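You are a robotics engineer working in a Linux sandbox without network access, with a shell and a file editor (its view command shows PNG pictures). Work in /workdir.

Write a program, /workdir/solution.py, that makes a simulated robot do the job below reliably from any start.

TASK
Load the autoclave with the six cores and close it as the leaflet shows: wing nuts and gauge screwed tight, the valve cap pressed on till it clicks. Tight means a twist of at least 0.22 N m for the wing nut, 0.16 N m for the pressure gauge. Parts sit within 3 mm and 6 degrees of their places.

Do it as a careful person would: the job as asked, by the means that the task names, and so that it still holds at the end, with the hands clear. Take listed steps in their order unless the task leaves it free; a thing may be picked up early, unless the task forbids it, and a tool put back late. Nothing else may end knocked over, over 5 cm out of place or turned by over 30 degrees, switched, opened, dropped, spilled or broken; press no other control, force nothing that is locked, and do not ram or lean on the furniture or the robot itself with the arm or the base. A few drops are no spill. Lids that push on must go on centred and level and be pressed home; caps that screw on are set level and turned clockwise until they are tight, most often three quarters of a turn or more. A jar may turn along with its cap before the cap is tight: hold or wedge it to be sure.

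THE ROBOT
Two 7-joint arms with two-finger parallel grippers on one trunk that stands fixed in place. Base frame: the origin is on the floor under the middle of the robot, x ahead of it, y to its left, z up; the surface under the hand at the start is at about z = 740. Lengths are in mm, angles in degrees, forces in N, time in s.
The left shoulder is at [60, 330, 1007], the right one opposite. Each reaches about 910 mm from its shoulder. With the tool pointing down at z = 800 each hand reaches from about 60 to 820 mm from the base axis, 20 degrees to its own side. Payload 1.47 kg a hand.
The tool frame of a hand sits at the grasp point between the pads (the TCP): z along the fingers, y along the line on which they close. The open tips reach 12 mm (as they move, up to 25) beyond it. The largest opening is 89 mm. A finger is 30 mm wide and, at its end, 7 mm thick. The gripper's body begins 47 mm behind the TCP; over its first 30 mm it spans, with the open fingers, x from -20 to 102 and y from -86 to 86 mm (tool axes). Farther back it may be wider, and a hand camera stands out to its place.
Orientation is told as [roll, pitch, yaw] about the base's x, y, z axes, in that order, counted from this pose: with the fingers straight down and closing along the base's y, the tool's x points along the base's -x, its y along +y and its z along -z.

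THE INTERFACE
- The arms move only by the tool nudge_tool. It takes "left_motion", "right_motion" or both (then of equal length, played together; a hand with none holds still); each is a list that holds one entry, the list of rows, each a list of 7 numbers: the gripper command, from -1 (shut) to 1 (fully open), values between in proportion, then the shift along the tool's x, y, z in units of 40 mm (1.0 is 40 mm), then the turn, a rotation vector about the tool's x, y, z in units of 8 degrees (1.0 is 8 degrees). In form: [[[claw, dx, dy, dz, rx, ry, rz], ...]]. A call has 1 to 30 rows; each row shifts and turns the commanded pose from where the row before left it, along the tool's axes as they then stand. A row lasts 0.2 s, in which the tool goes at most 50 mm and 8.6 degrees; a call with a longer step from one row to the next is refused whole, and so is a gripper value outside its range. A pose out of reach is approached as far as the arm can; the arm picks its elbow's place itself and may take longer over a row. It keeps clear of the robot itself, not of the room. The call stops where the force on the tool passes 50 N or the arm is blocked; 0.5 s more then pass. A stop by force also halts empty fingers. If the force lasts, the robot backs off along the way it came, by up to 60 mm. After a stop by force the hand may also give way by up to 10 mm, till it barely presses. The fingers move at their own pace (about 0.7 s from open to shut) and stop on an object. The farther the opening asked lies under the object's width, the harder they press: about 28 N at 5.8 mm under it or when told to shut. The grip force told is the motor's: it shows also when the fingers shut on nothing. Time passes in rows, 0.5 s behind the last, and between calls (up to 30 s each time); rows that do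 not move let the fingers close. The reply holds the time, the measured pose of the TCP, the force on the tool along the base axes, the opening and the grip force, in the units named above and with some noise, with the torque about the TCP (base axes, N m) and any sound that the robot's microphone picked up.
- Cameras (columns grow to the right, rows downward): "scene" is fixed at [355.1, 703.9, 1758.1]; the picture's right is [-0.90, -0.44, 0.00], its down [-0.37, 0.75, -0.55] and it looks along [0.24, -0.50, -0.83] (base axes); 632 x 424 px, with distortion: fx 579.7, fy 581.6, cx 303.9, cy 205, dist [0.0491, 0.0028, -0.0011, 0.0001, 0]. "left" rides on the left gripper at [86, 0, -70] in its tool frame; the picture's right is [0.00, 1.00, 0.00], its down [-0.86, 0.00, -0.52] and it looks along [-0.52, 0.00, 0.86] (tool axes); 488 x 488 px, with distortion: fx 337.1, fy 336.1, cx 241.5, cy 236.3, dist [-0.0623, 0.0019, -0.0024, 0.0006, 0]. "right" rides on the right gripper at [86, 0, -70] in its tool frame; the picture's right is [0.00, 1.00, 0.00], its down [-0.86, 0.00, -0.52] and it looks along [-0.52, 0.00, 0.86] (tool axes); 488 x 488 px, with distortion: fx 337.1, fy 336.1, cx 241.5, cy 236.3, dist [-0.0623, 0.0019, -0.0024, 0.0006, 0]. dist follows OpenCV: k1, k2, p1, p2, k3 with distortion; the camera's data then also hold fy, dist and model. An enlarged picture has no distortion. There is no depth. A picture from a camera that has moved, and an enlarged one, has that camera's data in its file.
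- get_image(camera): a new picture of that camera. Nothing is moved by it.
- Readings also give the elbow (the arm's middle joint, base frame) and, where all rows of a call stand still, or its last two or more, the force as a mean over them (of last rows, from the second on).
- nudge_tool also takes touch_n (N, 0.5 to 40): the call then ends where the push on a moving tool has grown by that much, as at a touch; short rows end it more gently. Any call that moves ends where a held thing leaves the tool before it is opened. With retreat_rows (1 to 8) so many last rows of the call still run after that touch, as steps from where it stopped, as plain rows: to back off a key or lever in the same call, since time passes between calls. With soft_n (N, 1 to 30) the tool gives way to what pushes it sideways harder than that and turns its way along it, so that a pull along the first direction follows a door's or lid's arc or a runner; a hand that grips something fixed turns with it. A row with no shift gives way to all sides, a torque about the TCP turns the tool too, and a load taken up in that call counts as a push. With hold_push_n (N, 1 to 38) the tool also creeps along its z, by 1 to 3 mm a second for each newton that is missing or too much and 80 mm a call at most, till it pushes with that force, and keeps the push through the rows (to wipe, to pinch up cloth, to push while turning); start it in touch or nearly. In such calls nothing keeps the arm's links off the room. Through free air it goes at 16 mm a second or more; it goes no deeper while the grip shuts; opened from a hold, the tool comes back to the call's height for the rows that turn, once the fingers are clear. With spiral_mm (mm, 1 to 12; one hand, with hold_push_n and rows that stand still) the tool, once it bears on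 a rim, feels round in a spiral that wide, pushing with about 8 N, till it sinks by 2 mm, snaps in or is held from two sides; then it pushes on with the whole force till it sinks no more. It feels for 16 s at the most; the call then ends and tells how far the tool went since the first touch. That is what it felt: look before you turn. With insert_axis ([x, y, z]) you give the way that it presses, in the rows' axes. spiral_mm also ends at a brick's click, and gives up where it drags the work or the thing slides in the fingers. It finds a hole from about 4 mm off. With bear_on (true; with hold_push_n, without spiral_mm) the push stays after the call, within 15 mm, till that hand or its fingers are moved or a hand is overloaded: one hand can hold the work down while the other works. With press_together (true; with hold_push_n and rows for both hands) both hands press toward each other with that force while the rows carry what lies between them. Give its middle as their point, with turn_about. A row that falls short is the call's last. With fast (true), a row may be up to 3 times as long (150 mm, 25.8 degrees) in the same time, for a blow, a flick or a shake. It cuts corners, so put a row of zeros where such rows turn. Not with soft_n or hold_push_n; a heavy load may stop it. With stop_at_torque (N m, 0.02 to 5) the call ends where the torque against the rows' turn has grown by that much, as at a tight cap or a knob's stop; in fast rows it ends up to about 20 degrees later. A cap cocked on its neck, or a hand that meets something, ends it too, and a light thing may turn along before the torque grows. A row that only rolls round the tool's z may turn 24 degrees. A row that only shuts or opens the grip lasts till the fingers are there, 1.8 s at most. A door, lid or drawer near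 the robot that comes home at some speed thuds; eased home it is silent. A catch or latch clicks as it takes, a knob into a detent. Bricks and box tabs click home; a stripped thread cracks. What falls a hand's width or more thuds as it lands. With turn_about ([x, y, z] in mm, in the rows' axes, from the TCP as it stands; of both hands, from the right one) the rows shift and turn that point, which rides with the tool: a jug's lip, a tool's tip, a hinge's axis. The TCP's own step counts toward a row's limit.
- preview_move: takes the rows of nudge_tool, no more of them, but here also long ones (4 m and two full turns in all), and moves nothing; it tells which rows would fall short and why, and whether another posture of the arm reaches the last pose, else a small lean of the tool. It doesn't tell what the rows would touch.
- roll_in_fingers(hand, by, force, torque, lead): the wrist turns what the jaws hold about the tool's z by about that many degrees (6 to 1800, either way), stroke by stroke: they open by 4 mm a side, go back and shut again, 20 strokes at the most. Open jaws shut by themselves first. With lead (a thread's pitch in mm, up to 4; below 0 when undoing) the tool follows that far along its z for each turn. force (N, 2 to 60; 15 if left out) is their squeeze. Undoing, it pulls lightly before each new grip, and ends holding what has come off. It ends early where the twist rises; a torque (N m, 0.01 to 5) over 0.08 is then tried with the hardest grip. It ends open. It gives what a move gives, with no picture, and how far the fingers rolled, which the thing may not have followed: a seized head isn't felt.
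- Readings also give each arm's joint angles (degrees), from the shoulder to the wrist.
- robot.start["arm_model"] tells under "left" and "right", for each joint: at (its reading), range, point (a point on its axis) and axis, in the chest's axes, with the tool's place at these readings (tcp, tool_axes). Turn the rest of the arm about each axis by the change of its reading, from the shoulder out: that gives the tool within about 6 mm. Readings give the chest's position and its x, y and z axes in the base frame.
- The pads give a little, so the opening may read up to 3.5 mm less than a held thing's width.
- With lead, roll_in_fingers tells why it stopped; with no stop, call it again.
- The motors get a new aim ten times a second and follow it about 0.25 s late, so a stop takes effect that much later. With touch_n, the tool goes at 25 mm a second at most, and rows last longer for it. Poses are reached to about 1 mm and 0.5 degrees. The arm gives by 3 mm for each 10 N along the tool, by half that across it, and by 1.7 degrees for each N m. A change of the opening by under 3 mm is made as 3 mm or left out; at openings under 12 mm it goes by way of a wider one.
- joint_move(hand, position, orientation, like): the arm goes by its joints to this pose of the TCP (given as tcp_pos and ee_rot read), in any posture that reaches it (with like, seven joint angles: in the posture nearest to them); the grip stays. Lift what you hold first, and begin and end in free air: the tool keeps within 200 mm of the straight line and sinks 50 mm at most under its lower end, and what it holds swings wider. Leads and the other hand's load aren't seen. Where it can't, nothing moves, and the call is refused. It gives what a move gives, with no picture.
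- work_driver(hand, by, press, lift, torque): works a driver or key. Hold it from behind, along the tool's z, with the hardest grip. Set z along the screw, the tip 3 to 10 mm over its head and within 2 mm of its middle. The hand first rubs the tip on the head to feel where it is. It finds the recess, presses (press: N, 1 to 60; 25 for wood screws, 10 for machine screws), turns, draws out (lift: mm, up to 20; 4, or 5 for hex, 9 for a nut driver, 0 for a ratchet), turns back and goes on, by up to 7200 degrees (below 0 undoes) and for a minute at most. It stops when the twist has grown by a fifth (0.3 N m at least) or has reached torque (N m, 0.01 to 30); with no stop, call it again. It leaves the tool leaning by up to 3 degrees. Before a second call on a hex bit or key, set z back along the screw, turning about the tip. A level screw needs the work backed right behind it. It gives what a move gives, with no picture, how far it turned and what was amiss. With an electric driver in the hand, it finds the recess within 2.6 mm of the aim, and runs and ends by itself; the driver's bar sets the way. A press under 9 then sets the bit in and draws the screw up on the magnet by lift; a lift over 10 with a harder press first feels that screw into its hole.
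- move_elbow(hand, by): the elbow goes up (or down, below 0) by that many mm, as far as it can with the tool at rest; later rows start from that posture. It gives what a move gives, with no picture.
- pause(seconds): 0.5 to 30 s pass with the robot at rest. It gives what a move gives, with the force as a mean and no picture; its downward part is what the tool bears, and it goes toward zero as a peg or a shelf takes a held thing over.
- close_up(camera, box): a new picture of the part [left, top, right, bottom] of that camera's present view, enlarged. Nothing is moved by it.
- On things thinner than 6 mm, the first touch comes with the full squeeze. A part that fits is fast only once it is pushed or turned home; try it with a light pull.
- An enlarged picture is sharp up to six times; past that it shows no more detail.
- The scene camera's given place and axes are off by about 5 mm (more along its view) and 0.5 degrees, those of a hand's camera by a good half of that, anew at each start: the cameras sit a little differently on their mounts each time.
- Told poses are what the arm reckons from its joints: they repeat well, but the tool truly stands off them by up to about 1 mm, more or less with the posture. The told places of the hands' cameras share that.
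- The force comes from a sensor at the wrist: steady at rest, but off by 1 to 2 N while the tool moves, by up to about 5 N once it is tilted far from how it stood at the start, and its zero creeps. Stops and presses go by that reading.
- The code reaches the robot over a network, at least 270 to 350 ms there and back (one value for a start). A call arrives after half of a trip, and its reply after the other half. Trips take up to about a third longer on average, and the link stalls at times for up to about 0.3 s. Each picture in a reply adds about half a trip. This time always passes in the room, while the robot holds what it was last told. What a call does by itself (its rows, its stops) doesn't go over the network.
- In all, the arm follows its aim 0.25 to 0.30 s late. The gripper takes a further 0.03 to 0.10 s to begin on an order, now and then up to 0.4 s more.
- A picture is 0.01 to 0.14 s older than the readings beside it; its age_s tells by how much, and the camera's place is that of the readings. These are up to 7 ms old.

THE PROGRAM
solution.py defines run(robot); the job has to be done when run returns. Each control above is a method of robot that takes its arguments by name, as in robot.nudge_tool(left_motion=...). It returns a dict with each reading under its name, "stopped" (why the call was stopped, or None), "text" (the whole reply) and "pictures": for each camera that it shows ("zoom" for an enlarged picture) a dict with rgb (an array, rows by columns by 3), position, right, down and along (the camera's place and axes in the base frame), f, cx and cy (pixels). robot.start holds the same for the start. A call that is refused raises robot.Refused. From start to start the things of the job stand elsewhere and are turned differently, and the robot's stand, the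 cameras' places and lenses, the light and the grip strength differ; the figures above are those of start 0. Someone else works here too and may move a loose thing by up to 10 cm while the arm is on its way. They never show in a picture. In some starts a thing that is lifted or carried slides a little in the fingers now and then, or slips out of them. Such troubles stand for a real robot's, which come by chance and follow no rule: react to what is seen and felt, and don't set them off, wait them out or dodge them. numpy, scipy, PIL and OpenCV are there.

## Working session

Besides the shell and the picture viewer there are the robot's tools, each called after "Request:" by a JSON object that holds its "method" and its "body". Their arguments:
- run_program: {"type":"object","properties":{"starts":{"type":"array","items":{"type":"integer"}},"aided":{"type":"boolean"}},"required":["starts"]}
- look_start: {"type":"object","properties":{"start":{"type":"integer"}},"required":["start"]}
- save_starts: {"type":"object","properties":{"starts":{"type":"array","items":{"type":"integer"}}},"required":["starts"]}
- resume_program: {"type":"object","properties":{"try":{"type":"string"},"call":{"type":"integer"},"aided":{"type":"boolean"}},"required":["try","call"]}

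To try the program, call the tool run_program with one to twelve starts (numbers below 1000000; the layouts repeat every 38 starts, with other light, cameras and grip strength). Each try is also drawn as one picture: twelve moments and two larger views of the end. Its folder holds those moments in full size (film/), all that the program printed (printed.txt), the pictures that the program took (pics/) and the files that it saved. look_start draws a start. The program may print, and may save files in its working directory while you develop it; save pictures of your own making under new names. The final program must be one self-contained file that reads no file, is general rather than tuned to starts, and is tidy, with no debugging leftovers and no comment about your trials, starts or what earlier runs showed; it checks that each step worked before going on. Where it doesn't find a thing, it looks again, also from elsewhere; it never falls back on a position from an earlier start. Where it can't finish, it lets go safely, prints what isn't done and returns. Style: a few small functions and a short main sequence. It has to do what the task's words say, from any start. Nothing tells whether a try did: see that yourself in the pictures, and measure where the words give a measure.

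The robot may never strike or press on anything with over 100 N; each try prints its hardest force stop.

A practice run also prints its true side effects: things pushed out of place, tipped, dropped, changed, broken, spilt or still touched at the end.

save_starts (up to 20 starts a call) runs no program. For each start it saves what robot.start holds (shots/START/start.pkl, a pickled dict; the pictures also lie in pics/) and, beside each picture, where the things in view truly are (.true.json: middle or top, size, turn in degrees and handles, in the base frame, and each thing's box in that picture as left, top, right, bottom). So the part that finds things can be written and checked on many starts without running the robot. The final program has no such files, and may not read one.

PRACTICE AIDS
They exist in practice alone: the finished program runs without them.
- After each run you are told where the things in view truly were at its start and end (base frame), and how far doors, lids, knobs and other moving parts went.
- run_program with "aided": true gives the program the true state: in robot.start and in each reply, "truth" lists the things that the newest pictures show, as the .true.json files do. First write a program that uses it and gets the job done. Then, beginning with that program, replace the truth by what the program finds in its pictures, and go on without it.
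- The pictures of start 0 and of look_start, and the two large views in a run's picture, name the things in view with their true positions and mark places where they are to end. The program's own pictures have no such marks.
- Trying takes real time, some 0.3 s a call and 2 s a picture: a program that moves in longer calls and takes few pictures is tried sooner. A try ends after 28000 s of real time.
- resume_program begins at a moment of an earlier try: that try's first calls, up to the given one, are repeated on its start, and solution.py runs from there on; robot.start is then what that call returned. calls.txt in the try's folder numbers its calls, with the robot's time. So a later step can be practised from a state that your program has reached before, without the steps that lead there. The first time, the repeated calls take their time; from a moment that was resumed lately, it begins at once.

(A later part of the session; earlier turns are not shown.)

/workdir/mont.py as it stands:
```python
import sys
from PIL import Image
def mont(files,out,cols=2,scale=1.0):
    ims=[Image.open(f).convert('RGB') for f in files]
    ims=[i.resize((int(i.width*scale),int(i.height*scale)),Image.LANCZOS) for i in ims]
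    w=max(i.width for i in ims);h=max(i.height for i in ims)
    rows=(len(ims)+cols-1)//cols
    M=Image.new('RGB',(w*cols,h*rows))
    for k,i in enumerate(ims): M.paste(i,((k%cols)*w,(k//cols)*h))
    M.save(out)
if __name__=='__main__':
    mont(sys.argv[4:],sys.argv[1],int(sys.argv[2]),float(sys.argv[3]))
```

```bash
cd /workdir/runs/026_start0 && sed -e 's/ left \[/ [/; s/ right \[/ [/; s/clock: [0-9.]*//' log.txt | cut -c1-235 | grep -v "  pot" ; rm -f ../../v/a.png;  python3 ../../mont.py ../../v/a.png 4 0.5 *end.jpg *cap.jpg *pressed.jpg *after*.jpg
```

```text
   3 inspect wing nut [ 557. -106.  748.] score 0.83 [568.0 -107.0 748.0 sl90.0@180 hx-90.0]
   6   fit [567.0 -107.6 748.5 sl90.1@179 hx-91.4] 0.84
   6 plan wing nut left cost 1.21 of 88 direct tool [546.1 -107.1 769.4 sl144.9@-1 hx-1.4] in part [0.0 -21.0 20.9 sl125.0@90 hx-90.0]
  11   hover [566.2 -108.2 748.3 sl90.1@179 hx-90.8] 0.86
  14   down [545.6 -107.8 768.5 sl144.8@-1 hx-1.5] err [ 0.32 -0.01 -0.75] w 49.6 F [ 0.4  0.1 -0.5] T [-0.03  0.    0.02] 
  15   shut [545.7 -107.8 768.8 sl144.8@-1 hx-1.5] err [ 0.42 -0.01 -0.45] w 38.0 F [ 0.33  0.21 -0.5 ] T [-0.06 -0.01  0.  ] 
  19   in hand [5.0 0.0 28.6 sl125.1@180 hx-90.1] -> [5.3 -0.4 30.1 sl126.0@178 hx-92.5] 0.85
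  22   set: rise -3.0 short 10.4 part [501.3 13.8 866.3 sl0.2@172 hx-74.5] goal [500.0 12.9 858.8 sl0.2@-14 hx-74.8] [480.6 8.8 888.2 sl125.8@14 hx-168.6] err [1.2  0.78 0.  ] w 38.0 F [2.3 1.7 0.1] T [-0.05 -0.17  0.  ]  stopped in ro
  28 down [500.6 12.8 905.9 sl179.8@169 hx-74.5] err [ 0.63 -0.11 -0.14] w 48.1 F [ 0.5  0.3 -0.6] T [-0.06  0.05  0.03] 
  29 shut [501.3 13.0 906.0 sl179.9@106 hx-74.4] err [ 1.33  0.09 -0.04] w 4.4 F [ 1.44  0.5  -0.63] T [-0.05 -0.06  0.05] 
  30 turn0 total 51 [500.8 13.0 905.8 sl179.6@-21 hx-125.5] err [ 0.83  0.09 -0.07] w 4.4 F [ 1.3  0.9 -0.7] T [-0.1   0.03  0.05] 
  34 turn1 total 231 [501.6 14.1 905.0 sl179.6@-2 hx-125.8] err [ 1.63  1.19 -0.24] w 4.4 F [ 2.3  2.4 -0.8] T [-0.04  0.01  0.05] 
  62    !! stopped in row 4 (left hand): the held thing left the tool; the commanded pose is now the measured one
  63 rest [501.1 12.0 907.7 sl179.9@-28 hx17.3] err [0.  0.  0.1] w 0.0 F [ 0.22  0.42 -0.05] T [-0.11  0.03  0.02] 
  64 more 231.6 231.7 0.0 [ 0.33  0.41 -0.47] [-0.08  0.04  0.02] None
  65 more 230.1 230.3 0.0 [ 0.33  0.31 -0.43] [-0.09  0.    0.02] None
  66 more 228.6 228.5 0.0 [ 0.27  0.44 -0.31] [-0.05  0.04  0.02] None
  67 more 227.1 227.3 0.0 [ 0.2   0.58 -0.37] [-0.1   0.03  0.02] None
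  68 more 225.6 225.8 0.0 [ 0.37  0.31 -0.47] [-0.09  0.03  0.02] None
  69 more 224.1 224.3 0.0 [ 0.43  0.4  -0.1 ] [-0.05  0.06  0.02] None
  70 more 222.6 222.5 0.0 [ 0.23  0.26 -0.37] [-0.06  0.    0.03] None
  71 more 221.1 221.3 0.0 [ 0.16  0.47 -0.49] [-0.1   0.01  0.02] None
  72 more 219.6 219.7 0.0 [ 0.36  0.45 -0.48] [-0.06  0.04  0.02] None
  73 more 218.1 218.3 0.0 [ 0.46  0.38 -0.61] [-0.05  0.05  0.03] None
  74 more 216.6 216.4 0.0 [ 0.42  0.32 -0.21] [-0.07  0.05  0.02] None
  75 more 215.1 215.2 0.0 [ 0.53  0.38 -0.36] [-0.09  0.05  0.03] None
  76 more 213.6 213.4 0.0 [ 0.49  0.39 -0.28] [-0.05  0.06  0.04] None
  77 more 212.1 212.2 0.0 [ 0.54  0.31 -0.42] [-0.06  0.08  0.03] None
  78 open [501.1 12.1 907.8 sl179.6@-18 hx-3.5] err [0.  0.1 0.2] w 48.1 F [ 0.45  0.53 -0.25] T [-0.09  0.04  0.03] 
  79 end [500.2 11.8 861.0 sl0.2@-4 hx4.4] 0.28
  84 inspect gauge [ 610. -101.  751.] score 0.82 [616.2 -67.7 751.0 sl90.0@-105 hx-15.0]
  87   fit [614.1 -66.5 751.1 sl89.8@-100 hx-10.3] 0.87
  87 plan gauge right cost 1.39 of 29 direct tool [605.5 -113.6 768.2 sl145.2@80 hx79.7] in part [0.0 -16.8 48.0 sl125.0@90 hx-90.0]
  90   hover [614.2 -66.9 750.8 sl89.9@-101 hx-11.0] 0.71
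  93   down [604.8 -112.9 768.6 sl145.1@80 hx79.7] err [-0.46  1.06  0.81] w 61.5 F [-0.7 -0.4  0.2] T [ 0.06 -0.07 -0.04] 
  94   shut [604.9 -112.9 768.8 sl145.0@80 hx79.7] err [-0.36  1.06  1.01] w 50.0 F [-0.58 -0.46  0.45] T [ 0.07 -0.05 -0.04] 
  98   in hand [28.1 0.8 41.7 sl125.2@-180 hx-90.0] -> [29.8 4.1 40.1 sl120.9@-174 hx-83.7] 0.66
 102   in hand [29.8 4.1 40.1 sl120.9@-174 hx-83.7] -> [30.2 3.7 40.2 sl120.5@-174 hx-82.6] 0.65
 106   set: rise -3.0 short 6.9 part [548.7 59.4 884.7 sl0.6@131 hx-104.9] goal [547.8 59.5 880.6 sl0.2@-27 hx-104.9] [529.3 62.9 931.1 sl119.9@-12 hx-179.6] err [0.47 0.43 0.  ] w 49.6 F [-0.6 -1.   1.3] T [-0.03 -0.01  0.03]  stopped
 112 down [548.5 60.4 949.4 sl179.6@-60 hx75.2] err [0.72 0.95 0.18] w 63.6 F [-1.01 -0.36  0.37] T [ 0.05 -0.16  0.01] 
 113 shut [548.2 60.6 949.6 sl179.6@-71 hx75.1] err [0.42 1.15 0.38] w 22.1 F [-1.25 -0.14  0.64] T [ 0.02 -0.07 -0.02] 
 114 turn0 total 127 [548.4 59.5 949.0 sl179.7@-52 hx-51.7] err [0.62 0.05 0.83] w 22.1 F [-1.1 -1.   3.2] T [ 0.31 -0.03 -0.01] 
 118 turn1 total 307 [548.3 60.4 947.4 sl180.0@0 hx-51.6] err [0.52 0.95 0.73] w 22.1 F [-0.5 -0.6  3.1] T [ 0.3  -0.01 -0.01] 
 130 turn4 total 847 [548.1 60.1 942.7 sl179.9@-52 hx-51.7] err [0.32 0.65 0.53] w 22.1 F [-0.8 -0.8  3.3] T [0.3  0.02 0.05] 
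 134 turn5 total 891 [548.4 60.0 941.5 sl179.6@-69 hx84.6] err [ 0.62  0.55 -0.3 ] w 22.1 F [-0.9 -0.6  0. ] T [ 0.07 -0.12  0.02] 
 135 turn5 total 935 [548.1 60.1 941.3 sl179.6@-76 hx40.4] err [ 0.32  0.65 -0.14] w 22.1 F [-0.9 -0.2  0.7] T [0.04 0.04 0.03] 
 136 turn5 total 979 [548.5 60.5 941.2 sl179.6@-60 hx-3.4] err [0.72 1.05 0.13] w 22.1 F [-1.6 -0.6  0.2] T [ 0.27 -0.07  0.03] 
 137 turn5 total 1023 [548.2 60.5 941.1 sl179.6@-74 hx-47.5] err [0.42 1.05 0.4 ] w 22.1 F [-1.7 -0.3  0.2] T [ 0.28 -0.1   0.04] 
 138 turn5 total 1027 [548.4 60.2 941.0 sl179.7@-70 hx-51.8] err [0.62 0.75 0.33] w 22.1 F [-1.2 -0.2 -2.6] T [ 0.12 -0.16  0.03] 
 142 turn6 total 1059 [548.7 60.6 941.5 sl179.4@-66 hx96.0] err [0. 0. 0.] w 22.1 F [-1.7  0.   0.4] T [ 0.03 -0.21 -0.09]  stopped in row 23 (right hand): the torque grew by the amount asked; the commanded pose is now the measured one
 143 rest [548.7 60.6 941.5 sl179.4@-66 hx96.0] err [0. 0. 0.] w 22.1 F [-1.54 -0.25  0.34] T [ 0.03 -0.19 -0.07] 
 144 more 235.9 236.4 22.1 [-1.04 -0.53  0.38] [ 0.05 -0.19  0.22] None
 145 more 234.4 235.1 22.1 [-1.   -0.55  0.17] [ 0.07 -0.14  0.23] None
 146 more 232.9 233.6 22.1 [-1.33 -0.41  0.27] [ 0.05 -0.15  0.23] None
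 147 more 231.4 232.1 22.1 [-1.53 -0.57  0.18] [ 0.09 -0.19  0.24] None
 148 more 229.9 230.4 22.1 [-1.68  1.32  0.14] [ 0.06 -0.23  0.27] None
 149 more 228.4 229.2 22.1 [-1.77  1.85  0.09] [ 0.08 -0.22  0.3 ] None
 150 open [548.7 59.9 941.1 sl179.4@-83 hx87.2] err [ 0.  -0.7 -0.4] w 63.6 F [-1.32 -0.3   0.12] T [ 0.1  -0.18  0.02] 
 151 end [548.0 59.3 879.9 sl0.2@-38 hx88.0] 0.92
 155 inspect valve cap [694.  85. 753.] score 0.9 [694.0 85.0 740.0 sl0.0@0 hx0.0]
 158   fit [694.3 83.7 738.9 sl0.2@-92 hx-4.6] 0.8
 158 plan valve cap left cost 0.42 of 46 relay [570.0 370.0 740.0 sl0.0@0 hx0.0] tool [688.0 80.7 774.4 sl180.0@0 hx25.4] in part [7.0 0.0 35.5 sl180.0@0 hx180.0]
 161   hover [694.4 84.0 738.9 sl0.6@-125 hx-4.8] 0.92
 164   down [687.9 81.5 774.5 sl179.7@44 hx25.2] err [-0.05  0.58  0.1 ] w 34.0 F [ 0.4  0.4 -0.3] T [-0.07  0.05  0.04] 
 165   shut [687.8 81.6 774.5 sl179.7@44 hx25.2] err [-0.15  0.68  0.1 ] w 22.1 F [ 0.43  0.41 -0.24] T [-0.03  0.08  0.03] 
 169   in hand [6.7 0.7 35.7 sl179.7@-18 hx179.8] -> [5.5 1.4 36.0 sl178.5@168 hx178.8] 0.87
 172   set: rise -3.0 short 1.8 part [570.2 371.5 738.8 sl0.4@-133 hx-149.8] goal [570.0 370.0 740.0 sl0.0@0 hx-150.0] [565.3 370.5 774.9 sl178.9@-141 hx29.0] err [0.06 1.26 0.  ] w 22.1 F [ 0.3  0.2 -0.2] T [-0.05  0.03  0.04]  stoppe
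 173 press [570.4 371.4 738.7 sl0.6@-139 hx-149.8] [565.3 370.4 774.8 sl179.1@-138 hx29.0] err [0.06 1.16 1.9 ] w 22.1 F [-0.01  0.59  2.96] T [0.01 0.05 0.05] 
 174 press [570.6 371.4 738.5 sl0.7@-140 hx-149.8] [565.5 370.3 774.6 sl179.2@-137 hx29.0] err [0.26 1.06 3.7 ] w 22.1 F [-1.8   0.28  6.8 ] T [0.   0.   0.07] 
 175 press [570.8 371.4 738.5 sl0.7@-140 hx-149.8] [565.7 370.3 774.6 sl179.2@-137 hx29.0] err [0.46 1.06 5.7 ] w 22.1 F [-2.91  0.23  9.05] T [0.   0.04 0.07] 
 176 press [571.0 371.4 738.2 sl0.7@-148 hx-149.8] [565.9 370.4 774.3 sl179.1@-130 hx29.0] err [0.66 1.16 7.4 ] w 22.1 F [-4.86  0.12 12.84] T [-0.03  0.02  0.06] 
 177 press [571.9 371.7 735.9 sl0.8@-156 hx-149.8] [566.7 370.7 772.0 sl179.2@-121 hx29.0] err [1.46 1.46 7.1 ] w 22.1 F [-3.13 -0.11 12.38] T [-0.04  0.05  0.05] 
 178 press [572.0 372.2 734.7 sl0.9@-149 hx-149.8] [566.8 371.1 770.8 sl179.3@-124 hx29.0] err [1.56 1.86 7.9 ] w 22.1 F [-3.47  0.69 13.6 ] T [0.   0.05 0.06] 
 179 press [572.5 372.1 733.3 sl0.9@-155 hx-149.8] [567.2 371.1 769.4 sl179.3@-117 hx29.0] err [1.96 1.86 8.5 ] w 22.1 F [-3.11 -0.21 13.67] T [0.   0.03 0.05] 
 180 press [573.0 372.3 731.4 sl1.0@-149 hx-149.7] [567.7 371.2 767.5 sl179.4@-120 hx29.1] err [2.46 1.96 8.6 ] w 22.1 F [-2.35  1.39 13.89] T [0.04 0.04 0.05] 
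 191 after [569.8 371.7 740.5 sl0.2@-87 hx-151.9] 0.78
```

View /workdir/v/a.png

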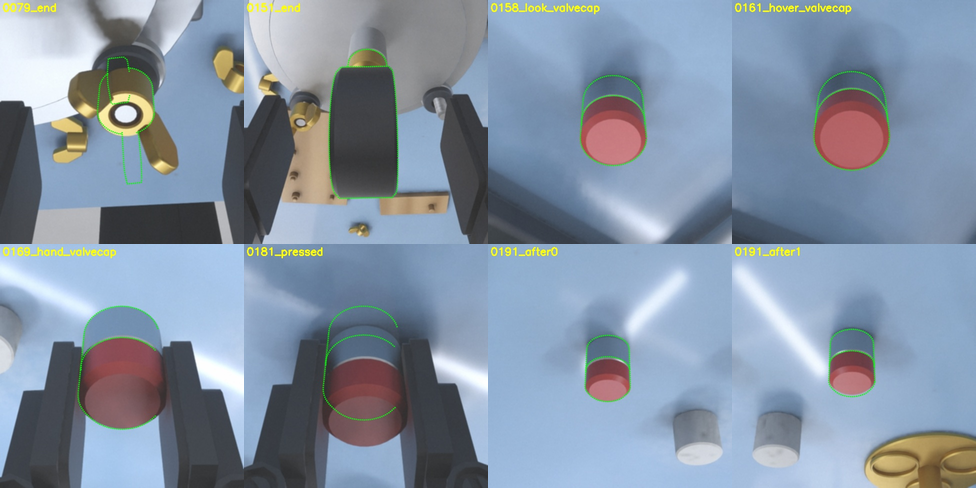

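```bash
cd /workdir && ls src && wc -l src/* && cat mk.sh
```

```text
a_head.py
b_arm.py
c_view.py
d_fit.py
e_parts.py
f_room.py
g_find.py
h_handle.py
i_steps.py
x1.py
x2.py
x3.py
x4.py
x5.py
x6.py
x7.py
x_base.py
x_dev.py
x_exp.py
y1.py
y2.py
y3.py
y4.py
y5.py
   71 src/a_head.py
  108 src/b_arm.py
   83 src/c_view.py
  148 src/d_fit.py
  103 src/e_parts.py
  114 src/f_room.py
  139 src/g_find.py
  173 src/h_handle.py
   50 src/i_steps.py
   21 src/x1.py
   19 src/x2.py
   19 src/x3.py
   21 src/x4.py
   23 src/x5.py
   10 src/x6.py
   32 src/x7.py
   59 src/x_base.py
   39 src/x_dev.py
   45 src/x_exp.py
   13 src/y1.py
   11 src/y2.py
   20 src/y3.py
   40 src/y4.py
   51 src/y5.py
 1412 total
#!/bin/bash
# mk.sh yN : core + dev helpers + main yN
cd /workdir; cat src/[a-w]_*.py src/x_dev.py src/$1.py > solution.py; cat src/[a-w]_*.py > core.py; python3 -m py_compile solution.py
```

```bash
cd /workdir && cat src/a_head.py src/b_arm.py
```

```text
"""Loads the bench autoclave and closes it, in the order of its leaflet."""
from itertools import product

import cv2
import numpy as np
from scipy.spatial import ConvexHull
from scipy.spatial.transform import Rotation

UP = np.array([0.0, 0.0, 1.0])
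TABLE = 740.0


class Trouble(Exception):
    """A step went wrong in a way that another attempt may mend."""


# ---------------------------------------------------------------- poses (4 x 4 matrices, mm and degrees)

def turn(vector):
    return Rotation.from_rotvec(np.asarray(vector, float), degrees=True).as_matrix()


def pose(at=(0, 0, 0), axes=np.eye(3)):
    matrix = np.eye(4)
    matrix[:3, :3], matrix[:3, 3] = axes, at
    return matrix


def spin(degrees):
    return pose(axes=turn([0, 0, degrees]))


def raised(frame, by):
    return pose([0, 0, by]) @ frame


def inverse(frame):
    return pose(-frame[:3, :3].T @ frame[:3, 3], frame[:3, :3].T)


def apply(frame, points):
    return np.asarray(points, float) @ frame[:3, :3].T + frame[:3, 3]


def heading(vector):
    return np.degrees(np.arctan2(vector[1], vector[0]))


def polar(radius, degrees, z=0.0):
    angle = np.radians(degrees)
    return np.stack(np.broadcast_arrays(radius * np.cos(angle), radius * np.sin(angle), z), -1)


def wrap(degrees, period=360):
    return (degrees + period / 2) % period - period / 2


def slant(frame):
    """Angle between the frame's z axis and the upright."""
    return np.degrees(np.arccos(np.clip(frame[2, 2], -1, 1)))


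def apart(a, b):
    """Distance in plan between two frames."""
    return np.linalg.norm(a[:2, 3] - b[:2, 3])


def pointing(yaw, tilt=0.0):
    """Tool axes with the fingers down; a positive tilt lifts the camera's side."""
    return turn([0, 0, yaw]) @ turn([0, tilt, 0]) @ np.diag([-1.0, 1.0, -1.0])


# ---------------------------------------------------------------- arms

def tip_reach(width):
    """How far the finger tips stand beyond the TCP at this opening."""
    return np.sqrt(55 ** 2 - ((width - 17) / 2) ** 2) - 30.4


class Arm:
    def __init__(self, robot, name):
        self.robot, self.name = robot, name
        self.model = {key: np.array(value, float) for key, value in robot.start["arm_model"][name].items()}
        self.chest = np.array(robot.start["chest position"])
        self.shoulder = self.chest + self.model["point"][0]
        self.opening, self.mount, self.tint = 89.0, np.eye(4), None
        self.read(robot.start)
        self.aim = self.pose

    def read(self, reply):
        angles = Rotation.from_euler("xyz", reply[self.name + "_ee_rot"], degrees=True)
        self.pose = pose(reply[self.name + "_tcp_pos"], angles.as_matrix() @ pointing(0))
        self.width = reply[self.name + "_gripper_width"]
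        self.force = np.array(reply.get(self.name + "_mean force", reply[self.name + "_force"]))
        self.torque = np.array(reply[self.name + "_torque"])
        self.joints = np.array(reply[self.name + "_joint angles"])
        self.stopped, self.text = reply["stopped"], reply["text"]

    def forward(self, joints):
        """Joint axes, joint places, tool axes and TCP for a batch of postures."""
        m, count = self.model, len(joints)
        rot, shift, axes, points = np.tile(np.eye(3), (count, 1, 1)), np.tile(self.chest, (count, 1)), [], []
        for j in range(7):
            axes.append(rot @ m["axis"][j])
            points.append(rot @ m["point"][j] + shift)
            rot = rot @ turn(np.outer(joints[:, j] - m["at"][j], m["axis"][j]))
            shift = points[-1] - rot @ m["point"][j]
        return np.stack(axes, 1), np.stack(points, 1), rot @ m["tool_axes"].T, rot @ m["tcp"] + shift

    def solve(self, frames, seed=None):
        """Elbow-up postures for a batch of tool poses, and how comfortable they are (below 0: out of reach)."""
        frames = np.reshape(frames, (-1, 4, 4))
        side, (low, high) = np.sign(self.model["axis"][0, 2]), self.model["range"].T
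        bearing = heading((frames[:, :3, 3] - 200 * frames[:, :3, 2] - self.shoulder).T)
        yaw = heading(frames[:, :3, 1].T) - 90
        joints = np.tile([0.0, 20, 0, 100, 0, 60, 0], (len(frames), 1))
        joints[:, 0], joints[:, 6] = side * bearing, side * wrap(180 - yaw + bearing)
        if seed is not None:
            joints[:] = seed
        weight = np.array([1, 1, 0.15, 1, 1, 1, 1.0])
        for _ in range(30):
            axes, points, rot, tcp = self.forward(joints)
            miss = np.hstack([frames[:, :3, 3] - tcp,
                              300 * Rotation.from_matrix(frames[:, :3, :3] @ rot.transpose(0, 2, 1)).as_rotvec()])
            jac = np.concatenate([np.cross(axes, tcp[:, None] - points), 300 * axes], 2) * weight[:, None]
            step = jac @ np.linalg.solve(jac.transpose(0, 2, 1) @ jac + 60 * np.eye(6), miss[..., None])
            step = np.degrees(step[..., 0]) * weight
            joints = np.clip(joints + step / np.maximum(1, np.abs(step).max(1, keepdims=True) / 20), low, high)
        ease = np.column_stack([np.minimum(joints - low, high - joints) - [15, 10, 15, 5, 30, 10, 25],
                                2.5 * (joints[:, 3] - 32), 60 - np.abs(joints[:, 2])]).min(1)
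        return joints, np.where(np.linalg.norm(miss, axis=1) < 1.5, ease, -99)

    def travel(self, frame):
        """A free move by the joints."""
        angles = Rotation.from_matrix(frame[:3, :3] @ pointing(0)).as_euler("xyz", degrees=True)
        self.read(self.robot.joint_move(hand=self.name, position=frame[:3, 3].tolist(), orientation=angles.tolist(),
                                        like=self.solve(frame)[0][0].tolist()))
        self.aim = self.pose if self.stopped else frame

    def arc(self, goal):
        """Poses from here to the goal round the shoulder, such that the wrist never winds past its stop."""
        ends = []
        for frame in (self.aim, goal):
            offset = frame[:3, 3] - self.shoulder
            yaw = heading(frame[:3, 1]) - 90
            lean = Rotation.from_matrix(pointing(yaw).T @ frame[:3, :3]).as_rotvec(degrees=True)
            wrist = (yaw - heading(offset - 200 * frame[:3, 2])) % 360
            ends.append([np.hypot(*offset[:2]), heading(offset), offset[2], heading(offset - 200 * frame[:3, 2]) + wrist, *lean])
        change = np.subtract(ends[1], ends[0])
        count = max(np.linalg.norm(goal[:3, 3] - self.aim[:3, 3]) / 30, np.linalg.norm(change[3:]) / 7.5)
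        return np.array([pose(self.shoulder + polar(*row[:3]), pointing(row[3]) @ turn(row[4:]))
                         for row in np.linspace(*ends, int(count) + 2)])

    def move(self, *frames, step=40, twist=8, rest=0, **options):
        """Straight moves through the given poses; tells whether something stopped them."""
        rows, start = [], self.aim
        for frame in frames:
            change = Rotation.from_matrix(self.aim[:3, :3].T @ frame[:3, :3]).as_rotvec(degrees=True)
            way = self.aim[:3, :3].T @ (frame[:3, 3] - self.aim[:3, 3])
            count = max(1, int(np.ceil(max(np.linalg.norm(way) / step, np.linalg.norm(change) / twist))))
            rows += [[*(turn(-change * i / count) @ way / count / 40), *(change / count / 8)] for i in range(count)]
            self.aim = frame
        rows = [[float(x) for x in (self.opening / 44.5 - 1, *row)] for row in rows + [np.zeros(6)] * rest]
        for first in range(0, len(rows), 30):
            self.read(self.robot.nudge_tool(**{self.name + "_motion": [rows[first:first + 30]]}, **options))
            if self.stopped or "out of reach" in self.text:
                upright = np.allclose(start[:2], self.aim[:2], atol=0.01)
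                self.aim = raised(start, self.pose[2, 3] - start[2, 3]) if upright else self.pose
                return True
        return False

    def rise(self):
        """Takes a low hand straight up, clear of everything."""
        if self.aim[2, 3] < 925:
            self.move(raised(self.aim, 930 - self.aim[2, 3]))

    def grip(self, opening):
        self.opening = float(np.clip(opening, 0, 89))
        self.move(rest=1)
```

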